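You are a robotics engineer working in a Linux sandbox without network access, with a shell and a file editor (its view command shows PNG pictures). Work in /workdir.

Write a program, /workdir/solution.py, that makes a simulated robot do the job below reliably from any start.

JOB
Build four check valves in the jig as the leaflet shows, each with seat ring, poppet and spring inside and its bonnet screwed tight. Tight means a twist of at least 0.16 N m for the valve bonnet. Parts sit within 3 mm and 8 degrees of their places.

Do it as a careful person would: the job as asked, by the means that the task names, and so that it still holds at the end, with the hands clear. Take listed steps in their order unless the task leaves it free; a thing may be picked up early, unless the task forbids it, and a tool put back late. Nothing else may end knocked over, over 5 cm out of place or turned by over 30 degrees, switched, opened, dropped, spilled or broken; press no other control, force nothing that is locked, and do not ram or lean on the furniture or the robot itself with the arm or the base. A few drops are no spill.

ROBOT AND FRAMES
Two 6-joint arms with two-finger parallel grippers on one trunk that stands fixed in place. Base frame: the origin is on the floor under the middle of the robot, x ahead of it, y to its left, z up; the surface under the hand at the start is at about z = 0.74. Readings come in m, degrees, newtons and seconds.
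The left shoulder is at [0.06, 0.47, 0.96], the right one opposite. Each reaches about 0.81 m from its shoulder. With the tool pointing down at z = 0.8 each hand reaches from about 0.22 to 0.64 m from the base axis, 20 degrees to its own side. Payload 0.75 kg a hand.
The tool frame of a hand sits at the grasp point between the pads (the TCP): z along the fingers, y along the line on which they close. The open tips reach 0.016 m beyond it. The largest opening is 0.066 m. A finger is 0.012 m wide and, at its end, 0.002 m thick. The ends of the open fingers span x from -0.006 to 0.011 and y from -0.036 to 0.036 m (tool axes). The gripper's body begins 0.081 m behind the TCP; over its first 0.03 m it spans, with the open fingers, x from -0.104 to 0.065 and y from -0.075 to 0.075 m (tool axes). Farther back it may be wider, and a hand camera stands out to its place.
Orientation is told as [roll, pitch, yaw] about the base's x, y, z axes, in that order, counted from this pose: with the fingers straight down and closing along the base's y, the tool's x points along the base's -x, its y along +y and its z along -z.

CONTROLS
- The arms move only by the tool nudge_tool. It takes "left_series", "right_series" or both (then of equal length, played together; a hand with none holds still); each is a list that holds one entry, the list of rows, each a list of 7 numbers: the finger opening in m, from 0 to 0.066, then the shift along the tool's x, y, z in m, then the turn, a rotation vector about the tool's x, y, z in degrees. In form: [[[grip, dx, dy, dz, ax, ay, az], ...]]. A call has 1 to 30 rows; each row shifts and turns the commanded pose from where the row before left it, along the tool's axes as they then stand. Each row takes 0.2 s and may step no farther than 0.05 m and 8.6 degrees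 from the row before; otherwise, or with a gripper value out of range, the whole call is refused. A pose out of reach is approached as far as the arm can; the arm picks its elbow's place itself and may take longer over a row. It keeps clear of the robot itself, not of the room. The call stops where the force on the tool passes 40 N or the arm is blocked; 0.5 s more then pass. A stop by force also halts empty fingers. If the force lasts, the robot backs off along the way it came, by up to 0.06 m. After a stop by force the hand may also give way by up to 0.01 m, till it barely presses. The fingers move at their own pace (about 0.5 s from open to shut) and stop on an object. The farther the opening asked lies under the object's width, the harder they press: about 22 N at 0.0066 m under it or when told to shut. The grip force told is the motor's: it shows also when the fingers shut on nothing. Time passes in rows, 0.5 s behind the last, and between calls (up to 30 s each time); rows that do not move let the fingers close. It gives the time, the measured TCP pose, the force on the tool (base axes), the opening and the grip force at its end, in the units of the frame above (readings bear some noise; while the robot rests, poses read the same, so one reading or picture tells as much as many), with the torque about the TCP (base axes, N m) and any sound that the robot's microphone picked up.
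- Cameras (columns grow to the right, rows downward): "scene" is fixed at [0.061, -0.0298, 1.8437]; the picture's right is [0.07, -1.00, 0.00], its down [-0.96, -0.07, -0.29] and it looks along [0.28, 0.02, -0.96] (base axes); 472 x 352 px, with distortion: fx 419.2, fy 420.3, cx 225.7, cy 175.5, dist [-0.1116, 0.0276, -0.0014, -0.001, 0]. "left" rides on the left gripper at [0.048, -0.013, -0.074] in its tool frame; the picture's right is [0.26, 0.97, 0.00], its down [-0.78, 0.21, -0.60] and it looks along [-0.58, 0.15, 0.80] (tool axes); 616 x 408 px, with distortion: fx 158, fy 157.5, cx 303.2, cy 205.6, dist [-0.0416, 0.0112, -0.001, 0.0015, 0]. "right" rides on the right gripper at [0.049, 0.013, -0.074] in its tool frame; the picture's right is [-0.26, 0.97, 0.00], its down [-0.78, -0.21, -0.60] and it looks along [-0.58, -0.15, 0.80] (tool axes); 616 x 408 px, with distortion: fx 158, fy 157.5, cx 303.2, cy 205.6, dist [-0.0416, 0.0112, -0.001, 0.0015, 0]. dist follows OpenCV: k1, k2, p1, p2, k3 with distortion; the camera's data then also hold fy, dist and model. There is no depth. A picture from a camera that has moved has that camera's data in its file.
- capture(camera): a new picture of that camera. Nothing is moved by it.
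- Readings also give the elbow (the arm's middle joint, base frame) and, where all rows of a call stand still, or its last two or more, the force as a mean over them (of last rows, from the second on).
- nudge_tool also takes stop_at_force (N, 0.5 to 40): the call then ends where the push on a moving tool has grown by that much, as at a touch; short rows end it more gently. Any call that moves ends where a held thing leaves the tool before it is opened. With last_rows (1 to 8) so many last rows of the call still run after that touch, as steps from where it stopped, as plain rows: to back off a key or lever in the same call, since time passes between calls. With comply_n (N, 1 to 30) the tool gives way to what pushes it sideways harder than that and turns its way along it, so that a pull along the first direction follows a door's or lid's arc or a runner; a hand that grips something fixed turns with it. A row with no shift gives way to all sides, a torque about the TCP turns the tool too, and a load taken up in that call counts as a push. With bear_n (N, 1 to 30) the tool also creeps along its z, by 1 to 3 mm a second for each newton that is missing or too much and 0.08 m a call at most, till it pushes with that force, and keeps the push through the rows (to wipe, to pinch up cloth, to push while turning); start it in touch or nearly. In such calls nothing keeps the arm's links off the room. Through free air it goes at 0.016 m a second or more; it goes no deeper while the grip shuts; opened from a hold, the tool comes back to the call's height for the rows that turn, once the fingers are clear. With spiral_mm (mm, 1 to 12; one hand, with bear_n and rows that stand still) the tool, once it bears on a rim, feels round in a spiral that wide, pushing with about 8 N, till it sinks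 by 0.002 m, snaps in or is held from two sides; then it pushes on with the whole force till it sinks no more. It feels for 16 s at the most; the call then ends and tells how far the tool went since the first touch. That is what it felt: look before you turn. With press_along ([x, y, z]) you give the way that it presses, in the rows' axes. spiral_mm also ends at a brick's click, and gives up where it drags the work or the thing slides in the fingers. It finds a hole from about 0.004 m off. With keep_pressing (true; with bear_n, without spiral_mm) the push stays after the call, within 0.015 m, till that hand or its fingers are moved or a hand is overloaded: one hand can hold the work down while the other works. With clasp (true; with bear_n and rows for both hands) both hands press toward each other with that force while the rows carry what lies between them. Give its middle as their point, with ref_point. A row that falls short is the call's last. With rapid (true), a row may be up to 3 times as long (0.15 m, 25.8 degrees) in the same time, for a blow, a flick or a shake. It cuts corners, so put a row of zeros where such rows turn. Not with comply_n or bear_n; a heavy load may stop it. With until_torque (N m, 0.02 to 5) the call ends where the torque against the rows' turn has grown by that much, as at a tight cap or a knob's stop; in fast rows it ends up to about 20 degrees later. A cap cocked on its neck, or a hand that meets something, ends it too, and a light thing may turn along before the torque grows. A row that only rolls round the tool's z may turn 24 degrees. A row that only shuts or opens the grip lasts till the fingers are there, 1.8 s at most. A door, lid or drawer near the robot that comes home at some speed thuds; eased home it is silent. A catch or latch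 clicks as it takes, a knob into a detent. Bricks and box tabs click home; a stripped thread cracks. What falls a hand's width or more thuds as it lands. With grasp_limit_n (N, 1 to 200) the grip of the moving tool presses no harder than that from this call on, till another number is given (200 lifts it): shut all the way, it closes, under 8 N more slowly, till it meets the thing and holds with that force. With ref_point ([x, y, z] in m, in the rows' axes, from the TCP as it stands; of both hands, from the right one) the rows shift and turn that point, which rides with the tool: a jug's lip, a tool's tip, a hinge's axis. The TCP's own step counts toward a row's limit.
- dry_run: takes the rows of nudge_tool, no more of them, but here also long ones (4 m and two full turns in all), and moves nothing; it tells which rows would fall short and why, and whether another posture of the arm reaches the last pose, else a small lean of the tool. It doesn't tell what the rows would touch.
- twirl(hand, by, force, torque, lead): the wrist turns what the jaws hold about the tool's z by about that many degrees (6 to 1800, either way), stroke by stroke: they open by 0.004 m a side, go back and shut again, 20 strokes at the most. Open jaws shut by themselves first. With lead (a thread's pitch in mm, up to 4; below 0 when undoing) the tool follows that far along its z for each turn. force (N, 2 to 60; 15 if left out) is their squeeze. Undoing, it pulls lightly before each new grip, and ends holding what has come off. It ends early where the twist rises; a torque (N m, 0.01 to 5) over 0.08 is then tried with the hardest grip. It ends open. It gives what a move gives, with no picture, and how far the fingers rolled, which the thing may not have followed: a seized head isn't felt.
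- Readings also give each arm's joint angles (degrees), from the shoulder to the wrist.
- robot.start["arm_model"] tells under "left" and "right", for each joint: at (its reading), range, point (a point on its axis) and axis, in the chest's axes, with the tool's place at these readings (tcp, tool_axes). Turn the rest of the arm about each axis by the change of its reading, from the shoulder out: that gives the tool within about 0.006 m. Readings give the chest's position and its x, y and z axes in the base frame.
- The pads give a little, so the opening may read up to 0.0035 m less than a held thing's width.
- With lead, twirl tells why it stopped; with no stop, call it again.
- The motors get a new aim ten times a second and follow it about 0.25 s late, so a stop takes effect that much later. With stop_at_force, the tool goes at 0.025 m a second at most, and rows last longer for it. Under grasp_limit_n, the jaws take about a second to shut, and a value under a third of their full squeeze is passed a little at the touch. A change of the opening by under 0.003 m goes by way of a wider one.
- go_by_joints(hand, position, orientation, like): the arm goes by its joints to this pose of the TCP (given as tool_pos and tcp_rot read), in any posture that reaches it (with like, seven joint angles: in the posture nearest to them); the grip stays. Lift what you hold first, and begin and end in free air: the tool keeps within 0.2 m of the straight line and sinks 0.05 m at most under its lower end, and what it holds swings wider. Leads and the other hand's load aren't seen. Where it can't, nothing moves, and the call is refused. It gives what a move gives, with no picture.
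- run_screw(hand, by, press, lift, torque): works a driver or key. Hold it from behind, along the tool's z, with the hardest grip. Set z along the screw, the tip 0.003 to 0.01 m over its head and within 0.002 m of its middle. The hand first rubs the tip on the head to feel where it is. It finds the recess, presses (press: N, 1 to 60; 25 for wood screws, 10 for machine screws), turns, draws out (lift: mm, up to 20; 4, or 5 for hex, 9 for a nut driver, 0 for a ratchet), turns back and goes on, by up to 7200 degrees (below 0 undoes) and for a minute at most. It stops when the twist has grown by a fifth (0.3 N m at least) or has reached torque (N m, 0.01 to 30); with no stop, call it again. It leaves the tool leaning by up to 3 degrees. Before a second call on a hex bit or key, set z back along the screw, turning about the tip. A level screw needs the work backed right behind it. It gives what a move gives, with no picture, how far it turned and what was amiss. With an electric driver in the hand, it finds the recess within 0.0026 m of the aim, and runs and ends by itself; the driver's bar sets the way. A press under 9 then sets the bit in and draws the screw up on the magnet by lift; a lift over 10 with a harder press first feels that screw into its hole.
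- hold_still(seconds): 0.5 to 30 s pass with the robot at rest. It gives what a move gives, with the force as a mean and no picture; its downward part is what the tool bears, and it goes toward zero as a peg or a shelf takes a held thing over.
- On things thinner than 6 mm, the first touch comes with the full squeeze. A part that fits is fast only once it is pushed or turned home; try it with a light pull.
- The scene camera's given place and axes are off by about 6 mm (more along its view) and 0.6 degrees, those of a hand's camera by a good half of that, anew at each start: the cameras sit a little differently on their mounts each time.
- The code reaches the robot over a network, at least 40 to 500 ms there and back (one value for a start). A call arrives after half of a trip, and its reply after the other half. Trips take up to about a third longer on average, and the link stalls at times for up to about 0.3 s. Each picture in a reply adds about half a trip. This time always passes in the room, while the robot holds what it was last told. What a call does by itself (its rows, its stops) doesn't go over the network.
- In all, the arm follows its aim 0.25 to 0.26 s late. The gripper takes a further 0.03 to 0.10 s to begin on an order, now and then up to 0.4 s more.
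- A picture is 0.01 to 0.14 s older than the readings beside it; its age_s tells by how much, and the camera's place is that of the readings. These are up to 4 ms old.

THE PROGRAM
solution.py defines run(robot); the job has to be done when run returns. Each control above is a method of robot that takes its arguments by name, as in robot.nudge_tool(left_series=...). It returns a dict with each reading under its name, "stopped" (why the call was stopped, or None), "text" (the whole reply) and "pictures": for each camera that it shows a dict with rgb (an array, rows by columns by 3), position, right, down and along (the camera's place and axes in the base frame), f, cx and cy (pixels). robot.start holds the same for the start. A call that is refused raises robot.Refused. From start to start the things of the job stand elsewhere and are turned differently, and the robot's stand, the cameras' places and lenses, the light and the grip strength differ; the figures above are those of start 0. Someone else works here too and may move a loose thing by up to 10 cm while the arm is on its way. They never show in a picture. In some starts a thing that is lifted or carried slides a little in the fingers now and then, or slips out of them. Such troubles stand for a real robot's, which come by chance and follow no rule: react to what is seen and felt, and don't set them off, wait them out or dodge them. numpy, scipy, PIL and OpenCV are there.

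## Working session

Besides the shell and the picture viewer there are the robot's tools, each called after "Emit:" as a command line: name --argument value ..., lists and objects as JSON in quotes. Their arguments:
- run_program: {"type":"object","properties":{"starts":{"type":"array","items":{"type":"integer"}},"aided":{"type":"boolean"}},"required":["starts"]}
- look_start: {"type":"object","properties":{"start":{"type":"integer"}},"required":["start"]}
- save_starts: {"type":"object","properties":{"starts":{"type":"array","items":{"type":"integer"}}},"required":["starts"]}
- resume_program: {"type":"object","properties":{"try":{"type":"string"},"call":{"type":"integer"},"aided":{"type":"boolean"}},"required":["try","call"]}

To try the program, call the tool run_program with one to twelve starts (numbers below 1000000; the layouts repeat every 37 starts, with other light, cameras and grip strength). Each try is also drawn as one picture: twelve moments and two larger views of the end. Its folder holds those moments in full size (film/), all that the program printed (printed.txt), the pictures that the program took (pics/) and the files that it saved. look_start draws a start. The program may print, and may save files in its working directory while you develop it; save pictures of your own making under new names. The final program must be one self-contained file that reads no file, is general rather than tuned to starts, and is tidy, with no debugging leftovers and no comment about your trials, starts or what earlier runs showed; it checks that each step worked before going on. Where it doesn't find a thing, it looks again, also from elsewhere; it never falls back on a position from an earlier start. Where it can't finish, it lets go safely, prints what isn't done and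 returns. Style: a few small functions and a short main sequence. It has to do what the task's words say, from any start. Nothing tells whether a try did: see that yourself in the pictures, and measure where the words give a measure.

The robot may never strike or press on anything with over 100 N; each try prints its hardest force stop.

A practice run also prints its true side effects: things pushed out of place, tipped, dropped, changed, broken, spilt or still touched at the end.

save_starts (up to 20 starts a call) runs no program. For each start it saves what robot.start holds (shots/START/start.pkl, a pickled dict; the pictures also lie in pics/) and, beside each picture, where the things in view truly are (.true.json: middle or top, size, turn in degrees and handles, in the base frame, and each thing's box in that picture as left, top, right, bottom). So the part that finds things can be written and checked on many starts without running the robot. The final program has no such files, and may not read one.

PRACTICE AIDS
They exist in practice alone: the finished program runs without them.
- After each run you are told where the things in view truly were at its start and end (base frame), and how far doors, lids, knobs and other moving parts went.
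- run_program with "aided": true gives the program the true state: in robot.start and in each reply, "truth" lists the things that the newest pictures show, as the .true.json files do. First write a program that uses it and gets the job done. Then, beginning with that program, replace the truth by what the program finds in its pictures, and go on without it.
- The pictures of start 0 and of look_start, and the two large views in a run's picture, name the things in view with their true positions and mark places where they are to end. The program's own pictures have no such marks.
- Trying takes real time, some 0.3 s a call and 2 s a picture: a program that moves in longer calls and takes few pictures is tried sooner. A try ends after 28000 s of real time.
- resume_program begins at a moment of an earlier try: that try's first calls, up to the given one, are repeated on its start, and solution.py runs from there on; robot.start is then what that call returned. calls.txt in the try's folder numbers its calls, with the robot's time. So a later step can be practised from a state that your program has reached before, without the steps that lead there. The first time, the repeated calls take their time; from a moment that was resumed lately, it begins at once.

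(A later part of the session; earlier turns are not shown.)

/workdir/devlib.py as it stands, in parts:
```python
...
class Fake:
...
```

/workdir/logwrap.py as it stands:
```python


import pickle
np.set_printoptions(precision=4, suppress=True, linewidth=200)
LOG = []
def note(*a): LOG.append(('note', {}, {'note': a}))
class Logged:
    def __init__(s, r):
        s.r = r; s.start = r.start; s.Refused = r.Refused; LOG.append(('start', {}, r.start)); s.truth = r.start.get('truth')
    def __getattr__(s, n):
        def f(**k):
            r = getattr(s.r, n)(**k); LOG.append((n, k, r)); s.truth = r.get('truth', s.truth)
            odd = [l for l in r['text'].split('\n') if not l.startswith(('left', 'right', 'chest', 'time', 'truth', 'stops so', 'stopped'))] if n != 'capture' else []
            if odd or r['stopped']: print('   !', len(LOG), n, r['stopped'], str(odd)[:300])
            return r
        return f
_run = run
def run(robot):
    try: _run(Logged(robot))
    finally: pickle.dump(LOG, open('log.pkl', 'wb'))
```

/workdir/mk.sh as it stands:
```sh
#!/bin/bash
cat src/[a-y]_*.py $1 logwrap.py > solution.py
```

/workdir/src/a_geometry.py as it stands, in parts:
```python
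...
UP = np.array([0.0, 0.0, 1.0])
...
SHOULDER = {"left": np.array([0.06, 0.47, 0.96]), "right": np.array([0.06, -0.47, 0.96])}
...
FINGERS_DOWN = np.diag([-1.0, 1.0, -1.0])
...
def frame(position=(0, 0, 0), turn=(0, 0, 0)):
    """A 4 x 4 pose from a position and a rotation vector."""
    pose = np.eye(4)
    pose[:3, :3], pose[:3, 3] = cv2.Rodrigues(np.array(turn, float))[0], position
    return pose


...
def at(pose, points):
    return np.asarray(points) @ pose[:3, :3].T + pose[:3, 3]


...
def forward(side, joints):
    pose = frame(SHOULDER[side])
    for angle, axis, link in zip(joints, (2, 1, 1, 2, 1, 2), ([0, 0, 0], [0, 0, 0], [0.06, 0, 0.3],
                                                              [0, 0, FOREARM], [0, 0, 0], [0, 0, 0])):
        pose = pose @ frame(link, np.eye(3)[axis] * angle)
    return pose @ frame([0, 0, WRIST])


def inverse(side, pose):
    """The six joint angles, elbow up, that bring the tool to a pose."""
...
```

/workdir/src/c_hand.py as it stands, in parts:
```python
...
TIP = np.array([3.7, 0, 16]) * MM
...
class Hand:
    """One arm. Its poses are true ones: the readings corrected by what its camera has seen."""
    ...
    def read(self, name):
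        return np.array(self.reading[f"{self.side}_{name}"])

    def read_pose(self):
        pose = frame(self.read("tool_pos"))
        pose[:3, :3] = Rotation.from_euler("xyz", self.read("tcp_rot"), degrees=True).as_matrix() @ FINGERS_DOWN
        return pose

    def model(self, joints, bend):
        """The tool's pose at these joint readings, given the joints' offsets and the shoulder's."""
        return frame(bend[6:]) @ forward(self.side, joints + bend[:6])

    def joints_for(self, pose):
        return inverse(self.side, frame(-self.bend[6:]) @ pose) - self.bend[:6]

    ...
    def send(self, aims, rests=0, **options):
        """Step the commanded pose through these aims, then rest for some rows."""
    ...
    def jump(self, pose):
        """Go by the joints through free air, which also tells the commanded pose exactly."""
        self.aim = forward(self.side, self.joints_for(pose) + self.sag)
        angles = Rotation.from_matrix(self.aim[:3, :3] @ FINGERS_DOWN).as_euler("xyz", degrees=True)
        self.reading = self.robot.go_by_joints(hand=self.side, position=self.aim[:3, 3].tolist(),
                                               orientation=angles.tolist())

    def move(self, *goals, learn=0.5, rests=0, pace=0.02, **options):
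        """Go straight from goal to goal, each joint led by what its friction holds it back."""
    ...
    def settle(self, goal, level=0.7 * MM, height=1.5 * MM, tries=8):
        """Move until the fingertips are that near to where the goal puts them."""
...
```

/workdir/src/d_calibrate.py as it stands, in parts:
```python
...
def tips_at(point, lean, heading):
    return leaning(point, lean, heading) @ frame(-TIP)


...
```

Emit:
run_program --starts '[2,3,9]' --aided true

```text
start 2: the program ran to its end; ended at 260 s after 189 calls; force stops 0; side effects: cv bonnet is still touched; picture: runs/011_start2/film.png
truly, at the start (base frame, m): valve body middle [0.546, 0.066, 0.76], turned -77.0 degrees; valve body middle [0.438, 0.177, 0.764], turned 151.0 degrees; valve body middle [0.317, 0.115, 0.76], turned -1.0 degrees; valve body middle [0.536, 0.192, 0.764], turned 144.0 degrees; seat ring middle [0.652, -0.33, 0.744], turned -168.0 degrees; seat ring middle [0.395, -0.397, 0.744], turned 31.0 degrees; seat ring middle [0.324, 0.043, 0.744], turned 80.0 degrees; seat ring middle [0.596, -0.294, 0.744], turned -154.0 degrees; poppet middle [0.433, -0.341, 0.757], turned -100.0 degrees; poppet middle [0.316, -0.104, 0.753], turned -94.0 degrees; poppet middle [0.533, -0.155, 0.753], turned -58.0 degrees; poppet middle [0.561, -0.075, 0.753], turned -137.0 degrees; valve spring middle [0.391, -0.045, 0.75], turned -175.0 degrees; valve spring middle [0.264, -0.098, 0.75], turned 114.0 degrees; valve spring middle [0.395, -0.167, 0.75], turned -161.0 degrees; valve spring middle [0.412, -0.235, 0.754], turned 84.0 degrees
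truly, at the end (base frame, m): valve body middle [0.546, 0.066, 0.76], turned -77.0 degrees; valve body middle [0.438, 0.177, 0.764], turned 151.0 degrees; valve body middle [0.474, -0.042, 0.772], turned -30.0 degrees; valve body middle [0.536, 0.192, 0.764], turned 144.0 degrees; seat ring middle [0.324, 0.043, 0.744], turned 80.0 degrees; seat ring middle [0.596, -0.294, 0.744], turned -154.0 degrees; poppet middle [0.433, -0.341, 0.757], turned -100.0 degrees; poppet middle [0.533, -0.155, 0.753], turned -58.0 degrees; poppet middle [0.561, -0.075, 0.753], turned -137.0 degrees; valve spring middle [0.391, -0.045, 0.75], turned -175.0 degrees; valve spring middle [0.395, -0.167, 0.75], turned -161.0 degrees; valve bonnet middle [0.48, -0.037, 0.813], turned 135.0 degrees; valve bonnet middle [0.522, 0.393, 0.763], turned -10.0 degrees; valve bonnet middle [0.497, 0.283, 0.767], turned 155.0 degrees; valve bonnet middle [0.616, 0.274, 0.763], turned 170.0 degrees; valve leaflet middle [0.691, -0.01, 0.873], turned -90.0 degrees
  -0.1 -0.1] [-0.1  0.1 -0. ] 0.9 body [-0.1 -0.3  0. ] 0.63
   at [-0.7  1.1 46.2]
   from [ 0.2 -0.6 44.7]
   down [ 0.6 -0.2 29.8] [-10.6 -10.2   7.2]
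   wiggle [ 1.6 -1.2 29.4] [ 6.9  5.2 10.5]
   wiggle [ 1.8 -1.5 28.1] [4.9 5.3 8.6]
   wiggle [ 1.1 -0.8 26.5] [4.  3.7 8.1]
   held [ 0.9 -0.1  0.5] change [0.4 0.4 0.2] [ 0.2 -0.2  0. ] 0.61
   jig [-0.3  0.2 -0.1] [-0.2  0.1  0. ] 0.89 body [ 0.2 -0.6  0. ] 0.51
   at [ 0.9 -1.4 26.8]
   truth ('poppet', [0.474, -0.042, 0.787], [0.774, 0.8], 0, -92.0)
plan spring 1 2.667549949970922 right 10 60 45
 pick spring right 10 60 like 0.88 [ 263.6 -101.6  742. ] [-2.  -7.6  0. ]
   [ 263.6 -100.9  742. ] -0.0 0.39
   [ 264.3 -100.   741.3] -0.0 0.69
   [264.2 -99.4 741.1] -0.0 0.72 True [-1.   0.2 -0. ]
   grip 0.0144 32.8
   held [-0.7 -0.  -0.8] change [0.3 0.4 0.1] [ 0.6 -0.4 -0. ] 0.78
   held [-0.5  0.1 -0.5] change [-0.1  0.  -0.3] [ 0.4 -0.2 -0. ] 0.66
   jig [-1.  -0.8 -0.2] [ 0.4  0.3 -0. ] 0.91 body [ 0.1 -0.1  0. ] 0.62
   at [-4.7 -2.8 71.3]
   held [-0.4 -0.  -0.4] change [ 0.2  0.1 -0.2] [ 0.8 -0.4  0. ] 0.66
   jig [-0.  -0.   0.3] [-0.3  0.  -0. ] 0.92 body [ 0.2 -0.2  0. ] 0.6
   at [ 0.1  0.9 53. ]
   from [ 0.1 -0.5 54.7]
   down [ 6.  -5.  43.7] [ 6.4  6.4 12.7]
   wiggle [ 6.6 -5.5 39.9] [15.  15.4 13.3]
   wiggle [ 6.5 -4.4 40. ] [15.1 14.4 14.1]
   wiggle [ 5.4 -3.8 39.7] [15.1 15.3 15.2]
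   held [-0.2 -0.1 -0.2] change [ 0.  -0.1 -0.2] [ 0.1 -0.3  0. ] 0.65
   jig [-0.2 -0.   0.1] [-0.  -0.1  0.1] 0.88 body [-0.5  0.4  0. ] 0.57
   at [ 6.  -4.6 39.5]
   truth ('poppet', [0.474, -0.042, 0.787], [0.774, 0.8], 0, -90.0)
plan bonnet 1 3.08471648217463 right 10 50 45
 pick bonnet right 10 50 like 0.83 [314.5 -28.  742. ] [ 0.2 -2.2  0. ]
   [313.9 -28.7 740.7] 20.3 0.77
   [313.8 -28.5 740.2] 19.8 0.8
   [313.4 -28.3 739.8] 19.8 0.77 True [0.2 0.9 0.4]
   grip 0.0338 33.2
   held [ 1.5 -0.2 -1. ] change [-0.1 -0.3  0. ] [-0.  -0.7  0.3] 0.78
   held [ 1.5 -0.2 -1. ] change [-0. -0.  0.] [-0.  0. -0.] 0.75
   jig [-1.1 -1.  -0.2] [ 0.1  0.1 -0. ] 0.9 body [-0.2  0.5 -0. ] 0.54
   at [-1.1 -3.9 70.5]
   held [ 1.5 -0.2 -1. ] change [ 0.1 -0.   0. ] [-0.  -0.1 -0. ] 0.76
   jig [-0.   0.1  0.3] [-0.   0.2 -0. ] 0.89 body [-0.4  0.4 -0. ] 0.57
   at [-0.8  0.5 54.7]
   from [-0.1 -0.4 53.8]
   down [ 3.5 -4.5 40.4] [-4.  -2.5 10.8]
   held [ 1.8 -0.2 -1. ] change [-0.4 -0.3 -0.1] [-0.7  0.9 -0.3] 0.41
   jig [-0.   0.1 -0. ] [0.  0.  0.1] 0.84 body [ 0.2 -0.3  0. ] 0.57
   at [ 2.4 -3.5 40.3]

start 3: the program crashed; ended at 139 s after 86 calls; force stops 0; side effects: none; picture: runs/011_start3/film.png
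truly, at the start (base frame, m): valve body middle [0.412, 0.045, 0.76], turned -1.0 degrees; valve body middle [0.423, -0.046, 0.76], turned 44.0 degrees; valve body middle [0.396, 0.188, 0.76], turned 28.0 degrees; valve body middle [0.76, 0.297, 0.76], turned 93.0 degrees; seat ring middle [0.417, 0.132, 0.744], turned 138.0 degrees; seat ring middle [0.337, -0.064, 0.744], turned 95.0 degrees; seat ring middle [0.311, 0.046, 0.744], turned -68.0 degrees; seat ring middle [0.517, -0.338, 0.744], turned 147.0 degrees; poppet middle [0.365, 0.004, 0.753], turned 132.0 degrees; poppet middle [0.642, -0.382, 0.753], turned -3.0 degrees; poppet middle [0.607, -0.082, 0.753], turned -88.0 degrees; poppet middle [0.421, -0.239, 0.757], turned -125.0 degrees; valve spring middle [0.37, 0.113, 0.75], turned 18.0 degrees; valve spring middle [0.366, -0.248, 0.754], turned -147.0 degrees; valve spring middle [0.615, -0.017, 0.75], turned -150.0 degrees; valve spring middle [0.433, -0.137, 0.754], turned -146.0 degrees
truly, at the end (base frame, m): valve body middle [0.412, 0.045, 0.76], turned -1.0 degrees; valve body middle [0.523, -0.058, 0.777], turned 22.0 degrees; valve body middle [0.396, 0.188, 0.76], turned 28.0 degrees; valve body middle [0.76, 0.297, 0.76], turned 93.0 degrees; seat ring middle [0.417, 0.132, 0.744], turned 138.0 degrees; seat ring middle [0.337, -0.064, 0.744], turned 95.0 degrees; seat ring middle [0.376, 0.086, 0.744], turned -67.0 degrees; seat ring middle [0.517, -0.338, 0.744], turned 147.0 degrees; poppet middle [0.365, 0.004, 0.753], turned 132.0 degrees; poppet middle [0.642, -0.382, 0.753], turned -3.0 degrees; valve spring middle [0.37, 0.113, 0.75], turned 18.0 degrees; valve spring middle [0.615, -0.017, 0.75], turned -150.0 degrees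; valve bonnet middle [0.518, 0.336, 0.767], turned -60.0 degrees; valve bonnet middle [0.319, 0.383, 0.763], turned -114.0 degrees; valve bonnet middle [0.491, 0.434, 0.763], turned 85.0 degrees; valve bonnet middle [0.571, 0.26, 0.767], turned -83.0 degrees
jig [0.5262 0.0435 0.749  0.     0.     1.5806] 14
plan body 0 4.291677671646786 right 15 50 40
 pick body right 15 50 like 0.96 [423.3 -46.  742. ] [ 1.7 -1.4  0. ]
   [423.5 -45.8 741.8] 45.7 0.67
   [423.5 -45.9 741.1] 45.5 0.7
   [423.4 -45.9 740.8] 45.4 0.68 True [ 0.4 -0.   0.5]
   grip 0.0295 22.3
   held [ 0.1 -0.2  1. ] change [-0.  -0.2  0. ] [ 0.1 -0.1 -0.9] 0.7
   held [ 0.2 -0.1  1.1] change [-0.2  0.1 -0.1] [0.2 0.4 0.1] 0.74
   jig [-1.5 -0.5  0.8] [-0.4 -0.2 -0. ] 0.82 
   at [-1.7 -4.4 32.1]
   held [ 0.4 -0.1  0.9] change [-0.3  0.1  0.2] [ 0.1  0.1 -0.2] 0.68
   jig [ 0.  -0.2  0.3] [-0.1 -0.1 -0.1] 0.76 
   at [ 0.3  0.7 16.5]
   from [-0.2  0.3 15.8]
   down [ 2.7 -3.9 12. ] [-10.9 -10.   11.5]
   wiggle [ 3.4 -5.   9.7] [13.3 11.5 10.9]
   wiggle [ 2.9 -4.6  6.9] [11.3  8.6 11.3]
   wiggle [ 5.3 -4.3  7.2] [13.7 12.3 10. ]
   held [-0.3 -0.1  0.6] change [0.6 0.  0.4] [ 0.  -0.2 -0.2] 0.36
   jig [-0.  -0.3  0.3] [ 0.   0.1 -0. ] 0.74 
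   at [ 5.9 -4.9  7.3]
   truth ('valve body', [0.523, -0.058, 0.777], [0.749, 0.806], 25, 22.0)
plan seat ring 0 4.766917435591081 right 15 65 40
Traceback (most recent call last):
  File "solution.py", line 803, in run
    try: _run(Logged(robot))
         ~~~~^^^^^^^^^^^^^^^
  File "solution.py", line 783, in run
    last=h; r=place(robot,B,h,k,pick(B,h,p,lean,a),n,b)
                                ~~~~^^^^^^^^^^^^^^
  File "solution.py", line 717, in pick
    like,_,pose=min(detect(v,[k]),key=lambda f:norm(f[2][:3,3]-part.pose[:3,3])); print(' pick',k.name,h.side,lean,heading,'like',round(like,2),mm(pose[:3,3]),mm(pose[:3,3]-part.pose[:3,3]))
                ~~~^^^^^^^^^^^^^^^^^^^^^^^^^^^^^^^^^^^^^^^^^^^^^^^^^^^^^^^^^^^^^
ValueError: min() iterable argument is empty

start 9: the program ran to its end; ended at 226 s after 173 calls; force stops 0; side effects: cv bonnet is still touched; picture: runs/011_start9/film.png
truly, at the start (base frame, m): valve body middle [0.351, 0.424, 0.76], turned -104.0 degrees; valve body middle [0.387, -0.016, 0.76], turned -120.0 degrees; valve body middle [0.338, 0.148, 0.76], turned -106.0 degrees; valve body middle [0.613, -0.017, 0.76], turned 2.0 degrees; seat ring middle [0.382, 0.089, 0.744], turned 91.0 degrees; seat ring middle [0.317, -0.075, 0.744], turned -55.0 degrees; seat ring middle [0.474, -0.37, 0.744], turned 44.0 degrees; seat ring middle [0.425, -0.076, 0.744], turned 151.0 degrees; poppet middle [0.333, 0.023, 0.753], turned 178.0 degrees; poppet middle [0.302, -0.207, 0.753], turned -58.0 degrees; poppet middle [0.41, -0.216, 0.757], turned -118.0 degrees; poppet middle [0.375, -0.079, 0.753], turned -177.0 degrees; valve spring middle [0.583, -0.33, 0.75], turned 156.0 degrees; valve spring middle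 [0.333, -0.021, 0.75], turned -34.0 degrees; valve spring middle [0.545, -0.169, 0.754], turned 96.0 degrees; valve spring middle [0.462, -0.229, 0.754], turned 88.0 degrees
truly, at the end (base frame, m): valve body middle [0.351, 0.424, 0.76], turned -104.0 degrees; valve body middle [0.524, -0.055, 0.772], turned -150.0 degrees; valve body middle [0.613, -0.017, 0.76], turned 2.0 degrees; seat ring middle [0.474, -0.37, 0.744], turned 44.0 degrees; seat ring middle [0.425, -0.076, 0.744], turned 151.0 degrees; poppet middle [0.302, -0.207, 0.753], turned -58.0 degrees; poppet middle [0.375, -0.079, 0.753], turned -177.0 degrees; valve spring middle [0.583, -0.33, 0.75], turned 156.0 degrees; valve spring middle [0.333, -0.021, 0.75], turned -34.0 degrees; valve spring middle [0.545, -0.169, 0.754], turned 96.0 degrees; valve bonnet middle [0.378, 0.242, 0.767], turned -138.0 degrees; valve bonnet middle [0.527, -0.053, 0.81], turned 129.0 degrees; valve bonnet middle [0.461, 0.32, 0.767], turned 166.0 degrees; valve bonnet middle [0.6, 0.165, 0.763], turned 57.0 degrees; blue kit tray middle [0.474, -0.215, 0.746], turned -90.0 degrees; valve leaflet middle [0.746, 0.04, 0.873], turned -91.0 degrees
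3 0. ] 0.73
   jig [-1.7 -0.5 -0. ] [ 0.1 -0.3  0.1] 0.83 body [ 0.1 -0.2  0. ] 0.39
   at [-0.5 -0.8 61.7]
   held [ 0.3  0.  -1.2] change [0.2 0.2 0.2] [0.1 0.  0. ] 0.59
   jig [-0.1  0.1  0.3] [-0.2 -0.  -0. ] 0.77 body [-0.  -0.1  0. ] 0.4
   at [-0.5  0.5 45.5]
   from [-0.2 -0.6 44.3]
   down [ 1.4 -1.  26.3] [3.5 1.9 8.8]
   wiggle [ 1.   0.2 24.9] [4.2 1.8 8.9]
   held [ 0.3  0.1 -1.2] change [-0.2  0.1 -0. ] [0.3 0.3 0. ] 0.45
   jig [0.1 0.2 0.4] [-0.1  0.1 -0.1] 0.76 body [ 0.1 -0.2  0. ] 0.41
   at [ 0.8  0.5 24.5]
   truth ('poppet', [0.524, -0.056, 0.787], [0.774, 0.8], 0, -113.0)
plan spring 0 3.0011287231699413 right 15 30 40
 pick spring right 15 30 like 0.78 [ 466.5 -230.3  742. ] [ 2.5 -0.3  0. ]
   [ 466.1 -229.2  741.5] 0.0 0.69
   [ 467.3 -228.5  742. ] -0.0 0.85
   [ 467.3 -229.   741.8] -0.0 0.86 True [ 0.1 -0.7  0.2]
   grip 0.014 33.0
   held [ 1.5 -0.1 -0.3] change [-0.2 -0.2 -0.4] [-0.1  0.  -0. ] 0.45
   held [ 1.5 -0.1 -0.2] change [ 0.  0. -0.] [ 0.1 -0.1 -0. ] 0.41
   jig [-2.1 -0.9 -1.6] [-0.  -0.2  0.1] 0.82 body [ 0.2 -0.1  0. ] 0.5
   at [ 0.7 -1.1 73.2]
   held [ 1.4 -0.1 -0.1] change [ 0.2  0.2 -0.1] [ 0.5 -0.4 -0. ] 0.43
   jig [0.5 0.2 1.4] [-0.1 -0.1 -0.1] 0.79 body [ 0.2 -0.2  0. ] 0.44
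   at [ 0.4 -0.2 54.1]
   from [-0.4  0.4 51.5]
   down [ 5.  -5.7 46.1] [ 0.8  1.7 15.1]
   wiggle [ 2.9 -0.9 29.1] [3.1 2.7 5.5]
   held [1.9 0.  0.1] change [-0.6 -0.2 -0.3] [-0.4  0.7  0. ] 0.47
   jig [-0.4  0.2  0.3] [-0.2  0.   0. ] 0.77 body [-0.1 -0.1  0. ] 0.39
   at [ 2.7 -0.9 28.5]
   truth ('poppet', [0.524, -0.055, 0.787], [0.774, 0.8], 0, -114.0)
plan bonnet 0 10.080448771388719 right 35 70 40
 pick bonnet right 35 70 like 0.86 [450.4 104.8 742. ] [ 0.3 -2.3  0. ]
   [450.3 104.9 741.5] 43.5 0.8
   [450.  104.9 741.4] 43.6 0.76
   [449.5 105.  741.5] 43.4 0.65 True [ 0.1 -0.1  0.5]
   grip 0.0338 32.9
   held [ 1.2 -0.2 -0.5] change [0.8 0.1 0.2] [-0.1 -0.2  0.1] 0.55
   held [ 1.  -0.2 -0.2] change [ 0.2  0.2 -0.1] [ 0.1  0.1 -0.1] 0.63
   jig [-0.9 -0.7  1. ] [ 0.2  0.  -0.1] 0.78 body [ 0.4 -0.2  0. ] 0.38
   at [ 0.8 -3.8 74. ]
   held [ 1.  -0.2 -0.1] change [ 0.1  0.  -0.1] [-0.   0.3  0. ] 0.64
   jig [-0.2 -0.3  0.4] [ 0.1  0.  -0.1] 0.75 body [0.6 0.2 0. ] 0.36
   at [ 0.3 -1.5 53.1]
   from [ 0.3  0.3 51.7]
   down [ 1.7 -1.4 37.8] [-0.4 -1.  10.4]
   held [ 1.1 -0.3 -0. ] change [-0.5 -0.5 -0.1] [-2.1  2.3  0.2] 0.57
   jig [0.1 0.5 0.4] [-0.3  0.  -0.1] 0.64 body [0.3 0.  0. ] 0.33
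   at [ 0.8 -0.9 37.4]
```

```bash
cd /workdir && grep -v -e '^   \[' -e 'held' runs/011_start2/printed.txt | head -42 | cut -c1-150; echo; grep -v -e '^   \[' -e 'held' runs/011_start9/printed.txt | head -30 | cut -c1-150
```

```text
jig [ 0.4773 -0.0106  0.749   0.      0.      1.5625] 14
plan body 1 4.736569274396878 right 20 65 45
 pick body right 20 65 like 0.91 [317.8 113.3 742. ] [-1.2  1.8  0. ]
   grip 0.0291 32.9
   jig [-1.  -0.6  0.5] [-0.2  0.1 -0. ] 0.89 
   at [-0.2 -4.8 41.6]
   jig [-0.3 -0.2  0.4] [ 0.1  0.1 -0.1] 0.85 
   at [ 1.7 -0.4 17.8]
   from [-0.4  0.2 15.1]
   down [ 3.6 -3.4 11.6] [-1.6  0.9 10.9]
   wiggle [ 3.1 -2.6  7.7] [ 5.9  5.4 10.2]
   wiggle [ 3.4 -2.9  7.5] [4.5 4.4 9. ]
   wiggle [ 3.5 -3.   7.5] [4.2 3.3 9.4]
   jig [-0.3  0.4  0.2] [ 0.  0. -0.] 0.87 
   at [ 3.2 -3.1  7.3]
   truth ('valve body', [0.474, -0.042, 0.772], [0.752, 0.792], 0, -29.0)
plan seat ring 1 4.283348214615391 right 10 15 45
 pick seat ring right 10 15 like 1.07 [ 650.5 -333.8  742. ] [0.2 1.4 0. ]
   grip 0.0192 33.0
   jig [-1.1 -0.7  0.2] [ 0.2  0.2 -0. ] 0.89 body [-0.  -0.1  0. ] 0.56
   at [ 3.1 -2.2 68.1]
   jig [-0.3  0.   0.3] [-0.   0.1 -0.1] 0.84 body [-0.2 -0.1  0. ] 0.6
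   at [ 0.5 -1.4 47.5]
   from [ 0.3 -0.4 46.2]
   down [ 1.1 -1.2 40.2] [3.9 4.2 7.4]
   wiggle [ 1.7 -1.  40.7] [-6.5 -7.2 -3.8]
   wiggle [ 1.2 -1.2 39.5] [18.3 18.1 -0.3]
   wiggle [ 0.1  0.5 38.8] [18.8 20.  -4. ]
   jig [ 0.3  0.1 -0.1] [-0.2  0.   0. ] 0.88 body [-0.1 -0.4  0. ] 0.55
   at [-0.1  0.8 39.2]
   truth ('valve body', [0.475, -0.042, 0.772], [0.752, 0.792], 0, -30.0)
plan poppet 1 2.6668620894250528 right 10 55 45
 pick poppet right 10 55 like 0.95 [ 316.6 -106.   742. ] [0.6 1.  0. ]
   grip 0.0085 32.5
   jig [-1.  -1.   0.1] [ 0.3  0.2 -0. ] 0.85 body [ 0.1 -0.2  0. ] 0.58
   at [-0.6 -1.2 63.3]
   jig [ 0.  -0.1 -0.1] [-0.1  0.1 -0. ] 0.9 body [-0.1 -0.3  0. ] 0.63
   at [-0.7  1.1 46.2]
   from [ 0.2 -0.6 44.7]
   down [ 0.6 -0.2 29.8] [-10.6 -10.2   7.2]
   wiggle [ 1.6 -1.2 29.4] [ 6.9  5.2 10.5]
   wiggle [ 1.8 -1.5 28.1] [4.9 5.3 8.6]

jig [0.5275 0.0428 0.749  0.     0.     1.5872] 14
plan body 0 4.356091158001211 right 15 60 30
 pick body right 15 60 like 0.95 [389.2 -16.4 742. ] [ 1.2 -4.7  0. ]
   grip 0.0294 33.1
   jig [-2.2 -0.8  0.6] [-0.1 -0.2  0.1] 0.73 
   at [-3.  -5.  34.3]
   jig [-0.5  0.1 -0. ] [ 0.1  0.1 -0.1] 0.63 
   at [-0.2  0.5 16.8]
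   from [ 0.4 -0.2 14.2]
   down [ 0.3 -1.2 10.9] [-17.3 -15.4  13.2]
   wiggle [ 0.6 -0.7  3.1] [2.  0.8 7.8]
   wiggle [ 0.7 -0.8  2.9] [3.6 3.4 9.2]
   wiggle [ 0.5 -0.8  2.5] [ 8.7  7.7 11.6]
   jig [ 0.7 -0.   0.9] [-0.1 -0.   0.1] 0.69 
   at [0.3 0.4 1.8]
   truth ('valve body', [0.524, -0.055, 0.772], [0.752, 0.792], 0, -150.0)
plan seat ring 0 4.767828921064972 right 15 55 40
 pick seat ring right 15 55 like 1.03 [320. -75. 742.] [2.  0.3 0. ]
   grip 0.0192 32.9
   jig [-1.6 -0.5  0. ] [-0.3 -0.3  0.1] 0.8 body [ 0.   0.2 -0. ] 0.43
   at [-1.7 -1.9 62.8]
   jig [-0.   0.1  0.2] [-0.3  0.  -0.1] 0.73 body [ 0.1 -0.1  0. ] 0.33
   at [ 0.5  0.7 46.6]
   from [ 0.7 -0.5 45.1]
   down [ 1.3 -0.3 39.2] [ 2.4 -0.5  7.6]
   wiggle [-0.1 -0.9 39. ] [20.9 16.9 -3.2]
   wiggle [ 1.2 -1.2 39.5] [ 6.1  4.5 -4.7]
   wiggle [ 1.1 -0.7 39.3] [21.3 18.3 -2.3]
   jig [-0.4 -0.1  0.5] [ 0.1  0.  -0. ] 0.72 body [ 0.   0.3 -0. ] 0.4
   at [ 1.2 -1.4 38.9]
```

View /workdir/runs/011_start2/film.png

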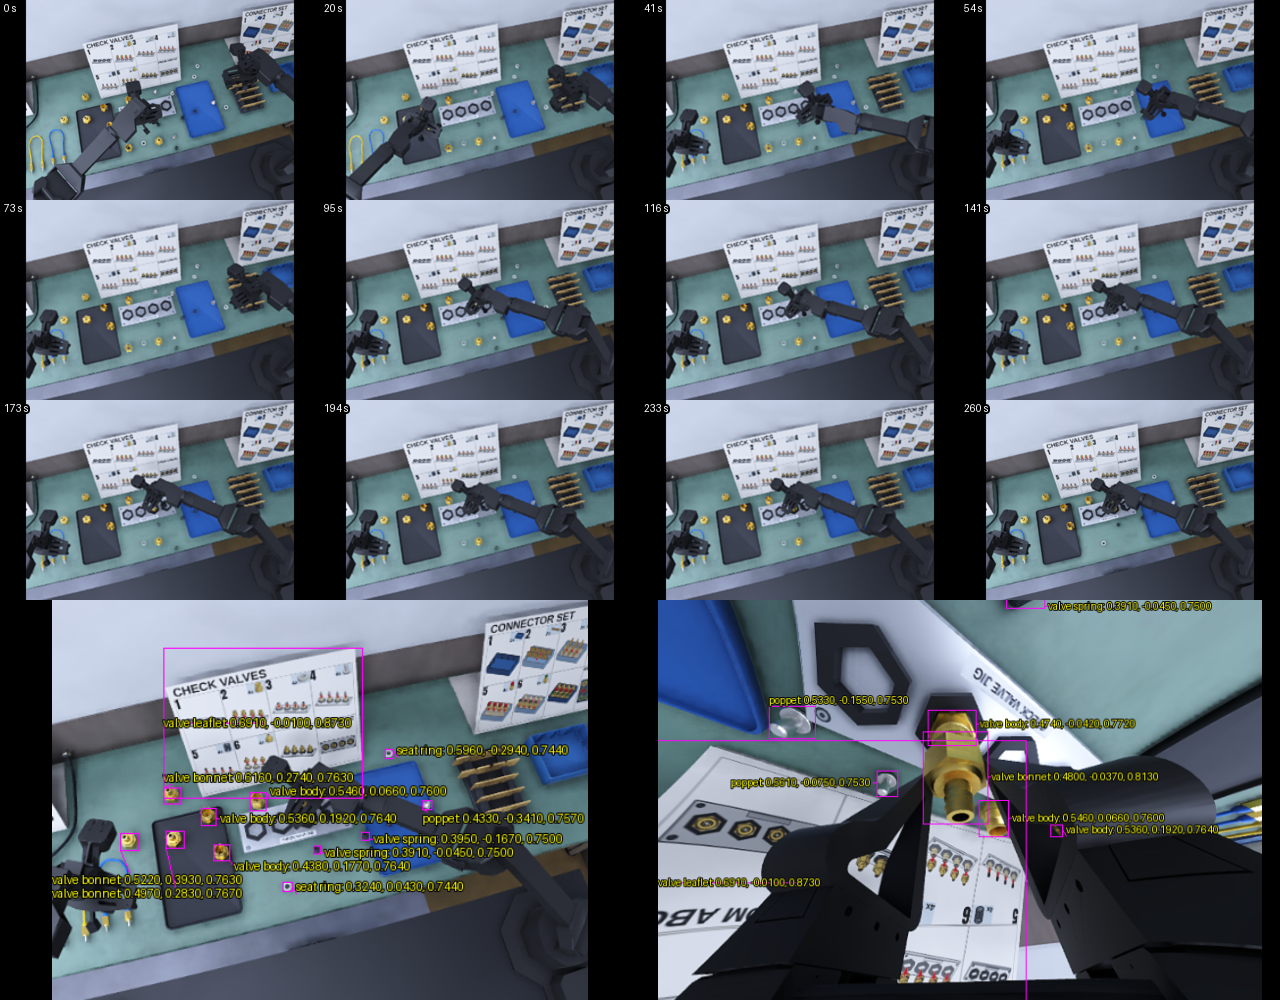

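```bash
cd /workdir && cat >> devlib.py <<'E'
def motions(run):
    L=pickle.load(open(run+'/log.pkl','rb')); rb=Fake(L[0][2]); H={h:Hand(rb,h) for h in SHOULDER}
    for i,(n,k,r) in enumerate(L):
        if 'left_tool_pos' not in r or n=='start': continue
        for h in H.values(): h.reading=r
        if n=='go_by_joints':
            h=H[k['hand']]; h.aim=frame(k['position']); h.aim[:3,:3]=Rotation.from_euler('xyz',k['orientation'],degrees=True).as_matrix()@FINGERS_DOWN
        if n=='nudge_tool':
            h=H['left' if 'left_series' in k else 'right']; rows=k[h.side+'_series'][0]
            for w in rows: h.aim=h.aim@frame(w[1:4],np.radians(w[4:]))
            if r['stopped']: h.aim=h.read_pose()
            yield i,h,rows,inverse(h.side,h.aim),h.joints
E
cat > t27.py <<'E'
from devlib import *
np.set_printoptions(precision=2,floatmode='fixed',sign=' ')
last=None
for i,h,rows,c,q in motions(sys.argv[1]):
    if last is not None and int(sys.argv[2])<=i<=int(sys.argv[3]): print(i,len(rows),'dc',np.degrees(c-last[0]),'dq',np.degrees(q-last[1]),'lag',np.degrees(c-q),h.read('force').round())
    last=c,q
E
python t27.py runs/011_start9 70 175
```

```text
71 2 dc [ 0.08  3.07  0.51  0.33 -3.83 -0.26] dq [-0.05  3.03  0.75  0.40 -4.27 -0.24] lag [-0.13 -0.21 -0.27 -0.00  0.00 -0.13] [ 1.00  4.00  5.00]
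72 1 dc [ 0.37 -1.87 -0.52 -0.14  0.61 -0.05] dq [ 0.20  0.04  0.01 -0.38  0.22 -0.02] lag [ 0.05 -2.12 -0.80  0.24  0.39 -0.16] [ 1.00 -0.00 -4.00]
73 1 dc [-0.47 -0.80 -0.17  0.26  0.10 -0.04] dq [-0.34 -0.28  0.03  0.56 -0.00 -0.23] lag [-0.08 -2.64 -1.00 -0.06  0.49  0.03] [ 4.00  6.00 -7.00]
74 1 dc [ 0.50  1.17 -0.16 -0.46  0.10  0.29] dq [ 0.27  0.02 -0.36 -0.37  0.31  0.06] lag [ 0.14 -1.48 -0.81 -0.15  0.29  0.26] [-2.00 -4.00 -1.00]
77 3 dc [ 0.00  0.00  0.00  0.00  0.00  0.00] dq [ 0.07 -0.05  0.00 -0.11 -0.07  0.05] lag [ 0.08 -1.43 -0.81 -0.04  0.35  0.21] [-5.00 -7.00  0.00]
78 3 dc [ 0.10 -5.31 -0.78 -0.42  4.84  0.45] dq [ 0.24 -3.57 -0.85 -0.48  5.20  0.78] lag [-0.06 -3.17 -0.73  0.03  0.00 -0.13] [  0.00  -0.00 -10.00]
81 13 dc [-11.46  17.34 -29.52  -5.63  14.56  21.89] dq [-11.65  14.61 -29.85  -5.37  14.80  21.37] lag [ 0.12 -0.44 -0.41 -0.23 -0.24  0.39] [ 2.00  1.00  3.00]
85 1 dc [ 0.74  0.31  2.84 -0.32 -3.47  1.29] dq [ 0.55  0.09  3.39 -0.15 -3.90  1.29] lag [ 0.31 -0.22 -0.96 -0.40  0.19  0.38] [ 4.00  4.00  3.00]
89 1 dc [ 0.05  0.71 -1.53 -0.11  1.29  0.19] dq [ 0.10  0.64 -0.78 -0.18  0.80  0.20] lag [ 0.26 -0.16 -1.70 -0.33  0.68  0.38] [-18.00 -16.00   0.00]
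90 1 dc [-0.30  0.08 -0.31 -0.02  0.15  0.03] dq [ 0.03  0.09 -0.25 -0.39  0.15  0.31] lag [-0.07 -0.18 -1.76  0.04  0.68  0.10] [-17.00 -15.00   1.00]
91 1 dc [-0.16  0.03 -0.19  0.58  0.08 -0.47] dq [-0.16  0.02 -0.18  0.82  0.17 -0.35] lag [-0.08 -0.16 -1.77 -0.20  0.58 -0.02] [-20.00 -17.00   1.00]
92 1 dc [ 0.44  0.02 -0.10 -0.63 -0.04  0.17] dq [ 0.11  0.27 -0.53 -0.33  0.24  0.06] lag [ 0.25 -0.41 -1.33 -0.50  0.31  0.09] [-19.00 -18.00   0.00]
93 1 dc [-0.22 -2.61  0.57 -0.07 -0.47  0.06] dq [ 0.10 -0.06  0.26 -0.48 -0.40  0.03] lag [-0.06 -2.97 -1.02 -0.09  0.23  0.12] [23.00 20.00 -6.00]
94 5 dc [-0.24  3.95  0.44  0.43 -1.89  0.33] dq [-0.27 -0.05  0.81  0.58 -1.22  0.06] lag [-0.04  1.03 -1.39 -0.24 -0.44  0.40] [-17.00 -15.00  13.00]
95 17 dc [ 0.31 -0.09 -0.00 -0.32  0.00 -0.00] dq [ 0.14  1.29 -1.11 -0.26  0.40 -0.01] lag [ 0.13 -0.35 -0.28 -0.30 -0.84  0.41] [ 2.00  1.00  8.00]
96 17 dc [ 0.00  0.00  0.00  0.00 -0.00  0.00] dq [ 0.04 -0.13  0.33 -0.13 -0.37 -0.08] lag [ 0.09 -0.22 -0.61 -0.17 -0.46  0.49] [ 4.00  3.00  9.00]
97 17 dc [-0.00 -0.00 -0.00  0.09  0.00 -0.00] dq [-0.02  0.23 -0.41  0.04  0.38  0.05] lag [ 0.12 -0.45 -0.21 -0.12 -0.84  0.44] [  9.00   8.00  12.00]
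101 3 dc [ 0.00  0.00  0.00  0.00  0.00  0.00] dq [ 0.03 -0.02  0.04 -0.18  0.03 -0.08] lag [ 0.09 -0.43 -0.24  0.06 -0.86  0.52] [ 7.00  6.00  0.00]
102 5 dc [ 0.04 -6.22 -3.60  0.31  7.53 -1.14] dq [ 0.05 -3.65 -2.84  0.32  6.34 -0.35] lag [ 0.07 -3.00 -1.00  0.06  0.32 -0.26] [ 4.00  3.00 -7.00]
105 15 dc [ 14.31 -23.99  58.66   2.66 -32.63 -11.75] dq [ 14.20 -26.99  57.81   3.35 -32.22 -12.80] lag [ 0.18 -0.00 -0.15 -0.63 -0.08  0.79] [ 1.00  2.00  5.00]
109 3 dc [-0.66  4.12  0.36 -0.25 -3.98  0.06] dq [-0.34  4.17  0.31 -0.55 -3.77  0.31] lag [-0.14 -0.05 -0.10 -0.34 -0.30  0.54] [ 1.00  2.00  5.00]
112 1 dc [ 0.47  2.00  0.11  0.12 -1.97  0.14] dq [ 0.16  1.96  0.15 -0.04 -2.11  0.57] lag [ 0.17 -0.01 -0.14 -0.18 -0.16  0.11] [ 2.00  2.00  5.00]
113 1 dc [-0.33  0.06  0.08  0.23  0.01 -0.61] dq [-0.01  0.35 -0.08  0.02 -0.18 -0.02] lag [-0.15 -0.29  0.02  0.04  0.03 -0.47] [ 1.00  2.00  5.00]
114 1 dc [-0.11 -2.61  0.12  0.17  0.33 -0.19] dq [-0.03 -0.32  0.29  0.05  0.03 -0.56] lag [-0.23 -2.59 -0.16  0.16  0.32 -0.11] [ 7.00 11.00 -9.00]
117 3 dc [ 0.00  0.00  0.00  0.00  0.00  0.00] dq [-0.05 -0.18  0.18  0.17 -0.10 -0.10] lag [-0.19 -2.41 -0.33 -0.01  0.42 -0.01] [ 7.00 11.00 -2.00]
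118 4 dc [-0.04 -5.50 -0.51  0.29  5.57 -0.36] dq [ 0.00 -5.48  0.11 -0.11  5.67  0.22] lag [-0.23 -2.42 -0.95  0.38  0.32 -0.59] [-0.00 -1.00 -8.00]
121 14 dc [-15.09  28.91 -57.39   0.14  31.15  -0.22] dq [-15.30  26.41 -57.41   0.74  31.30  -1.07] lag [-0.03  0.08 -0.93 -0.22  0.17  0.27] [ 3.00  4.00  5.00]
126 1 dc [ 0.74  0.05  3.33 -0.71 -4.09  0.56] dq [ 0.48  0.40  2.45 -0.54 -3.45  0.55] lag [ 0.23 -0.28 -0.04 -0.39 -0.47  0.27] [ 4.00  3.00  5.00]
131 1 dc [-0.45 -2.93  1.30  0.02 -1.49  0.03] dq [-0.02 -0.36  2.16 -0.29 -2.40  0.29] lag [-0.20 -2.85 -0.90 -0.08  0.44  0.02] [22.00 19.00 -4.00]
132 1 dc [-0.02 -0.11 -0.68  0.42  0.72 -0.35] dq [ 0.01 -0.28  0.12 -0.02  0.36  0.12] lag [-0.23 -2.68 -1.71  0.36  0.80 -0.45] [ 0.00  2.00 -8.00]
133 1 dc [-0.03  0.78 -0.34  0.22  0.14 -0.30] dq [-0.08  0.02 -0.37  0.71  0.34 -0.81] lag [-0.17 -1.92 -1.69 -0.13  0.60  0.06] [-6.00 -4.00 -5.00]
134 1 dc [ 0.22  0.53 -0.16 -0.63 -0.10  0.65] dq [ 0.00 -0.03 -0.69 -0.48  0.32  0.62] lag [ 0.05 -1.36 -1.16 -0.28  0.18  0.09] [-8.00 -8.00 -2.00]
135 1 dc [ 0.20  0.89  0.58  0.03 -0.52 -0.21] dq [ 0.14  0.05  0.42 -0.11 -0.77 -0.02] lag [ 0.12 -0.53 -0.99 -0.14  0.43 -0.10] [-4.00 -3.00  2.00]
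136 1 dc [-0.45  0.19 -0.09  0.23  0.60 -0.18] dq [-0.14  0.02 -0.10  0.18  0.78 -0.21] lag [-0.19 -0.36 -0.99 -0.09  0.25 -0.07] [-19.00 -15.00   0.00]
137 1 dc [ 0.24 -0.05  0.08 -0.10 -0.59  0.21] dq [-0.04  0.06 -0.15 -0.09 -0.50 -0.10] lag [ 0.10 -0.46 -0.76 -0.11  0.17  0.24] [ 3.00  2.00  3.00]
138 1 dc [ 0.21 -0.79  0.10  0.07  0.22  0.24] dq [ 0.08  0.02  0.04  0.06  0.03  0.15] lag [ 0.22 -1.27 -0.70 -0.10  0.36  0.34] [ 11.00   8.00   0.00]
139 4 dc [-0.06  1.81  0.41 -0.08 -1.29  0.06] dq [ 0.06  0.07  1.14 -0.03 -1.71  0.05] lag [ 0.10  0.46 -1.42 -0.15  0.78  0.35] [ 2.00 -0.00  8.00]
140 17 dc [-0.05 -2.50  0.00 -0.02  0.00 -0.05] dq [-0.13  0.05 -0.11 -0.01  0.26  0.08] lag [ 0.18 -2.09 -1.31 -0.16  0.51  0.22] [21.00 17.00 -3.00]
141 17 dc [ 0.00  0.00 -0.00  0.00 -0.00  0.00] dq [ 0.10  0.47 -1.07 -0.08  0.80 -0.05] lag [ 0.08 -2.56 -0.24 -0.07 -0.28  0.26] [ 6.00  4.00 -5.00]
142 17 dc [-0.00  0.00 -0.00  0.11  0.00 -0.00] dq [-0.03 -0.32  0.70  0.18 -0.59  0.07] lag [ 0.11 -2.24 -0.94 -0.13  0.31  0.20] [21.00 18.00 -2.00]
147 3 dc [ 0.00  0.00  0.00  0.00  0.00  0.00] dq [ 0.02 -0.03  0.01 -0.00  0.13  0.02] lag [ 0.09 -2.21 -0.95 -0.13  0.18  0.18] [-1.00 -1.00  0.00]
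148 4 dc [ 0.02 -3.85 -3.51  0.21  6.99 -0.18] dq [-0.02 -3.28 -2.78 -0.13  6.36  0.10] lag [ 0.14 -2.78 -1.68  0.21  0.81 -0.10] [-1.00 -1.00 -7.00]
151 12 dc [ -6.34 -28.23  64.68   0.40 -32.71  -1.13] dq [ -6.18 -30.89  63.25   0.95 -32.06  -1.49] lag [-0.03 -0.12 -0.25 -0.35  0.16  0.26] [ 1.00  2.00  6.00]
155 3 dc [ 0.40  3.76  0.85 -0.51 -4.22  0.33] dq [ 0.44  3.62  0.85 -0.72 -4.16  0.42] lag [-0.07  0.02 -0.25 -0.13  0.11  0.17] [ 2.00  2.00  5.00]
158 2 dc [-0.58  2.58  0.51  0.34 -2.85 -0.15] dq [-0.42  2.56  0.55  0.07 -2.72  0.40] lag [-0.23  0.03 -0.29  0.14 -0.03 -0.37] [ 3.00  2.00  4.00]
159 1 dc [ 0.33  0.06  0.08  0.20 -0.10 -0.51] dq [-0.04  0.16  0.17  0.85 -0.32 -1.09] lag [ 0.14 -0.07 -0.38 -0.51  0.20  0.20] [ 2.00  1.00  6.00]
162 3 dc [ 0.00  0.00  0.00  0.00  0.00  0.00] dq [ 0.11  0.03  0.02 -0.63 -0.04  0.09] lag [ 0.03 -0.10 -0.40  0.12  0.24  0.12] [-2.00 -3.00  5.00]
163 4 dc [ 0.07 -8.02 -1.08 -0.18  6.57 -0.31] dq [ 0.00 -5.87 -0.57  0.30  6.44 -0.48] lag [ 0.09 -2.25 -0.92 -0.36  0.38  0.29] [ 0.00  1.00 -9.00]
166 12 dc [  5.87  34.30 -64.98  -0.23  32.23   1.57] dq [  5.95  32.18 -65.35  -0.85  32.54   1.96] lag [ 0.01 -0.13 -0.55  0.25  0.07 -0.11] [ 3.00  4.00  5.00]
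171 1 dc [-0.43  0.35  2.58  0.47 -3.33 -0.46] dq [-0.36  0.23  2.83  0.65 -3.27 -0.58] lag [-0.06 -0.02 -0.80  0.08  0.01  0.01] [ 4.00  4.00  4.00]
172 1 dc [ 0.52 -0.04 -0.55 -0.05 -0.03  0.32] dq [ 0.22  0.02  0.32  0.05 -0.54  0.18] lag [ 0.24 -0.08 -1.67 -0.02  0.52  0.15] [-8.00 -8.00  2.00]
173 1 dc [ 0.01 -0.25 -0.31 -0.14  0.64 -0.01] dq [ 0.01  0.12 -0.69  0.03  0.76 -0.09] lag [ 0.25 -0.45 -1.29 -0.19  0.40  0.23] [-17.00 -16.00  -1.00]
```

```bash
cd /workdir && cat > e7.py <<'E'
def mm(p): return (np.asarray(p)*1e3).round(1)
def run(robot):
    h=Hand(robot,'right'); Hand(robot,'left').jump(tips_at([.33,.36,.97],0,-20))
    for p,lean in (([.50,-.05,.86],22),([.42,-.12,.86],12)):
        g=tips_at(p,lean,45); h.jump(g); R=frame(turn=-UP*np.pi/4)[:3,:3]
        for i in range(8): h.move(frame([.005*(-1)**i,.005*(-1)**(i//2),.006*(-1)**(i//2)])@g,learn=.3)
        h.settle(g); print('sag',np.degrees(h.sag).round(2))
        q=h.joints; D=[]; Q=[]
        for i in range(25):
            a=at(h.pose,TIP); b=h.joints; h.send([frame([0,0,2e-5*(-1)**i])@forward(h.side,q+h.sag)]); D.append(R@(at(h.pose,TIP)-a)); Q.append(np.degrees(h.joints-b))
        print('tiny',mm(np.std(D,0)),np.std(Q,0).round(2)); print(mm(D[:10]).T)
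        D=[]; Q=[]
        for i in range(12):
            h.settle(g); q=h.joints; dq=np.radians([0,.5,0,0,0,0]); want=at(h.model(q+dq,h.bend),TIP)
            h.send([forward(h.side,q+dq+h.sag+h.friction*[0,1,0,0,0,0])]); D.append(R@(at(h.pose,TIP)-want)); Q.append(np.degrees(h.joints-q-dq)); h.sliding[:]=[0,1,0,0,0,0]
        print('j2 only',mm(np.mean(D,0)),mm(np.std(D,0)),np.mean(Q,0).round(2),np.std(Q,0).round(2))
        D=[]; Q=[]
        for i in range(12):
            h.settle(g); w=frame(-.005*UP)@g; h.move(w,learn=0); D.append(R@(at(h.pose,TIP)-at(w,TIP))); Q.append(np.degrees(h.joints-h.joints_for(w)))
        print('plain',mm(np.mean(D,0)),mm(np.std(D,0)),np.mean(Q,0).round(2),np.std(Q,0).round(2))
E
./mk.sh e7.py
```

```text
(no output)
```

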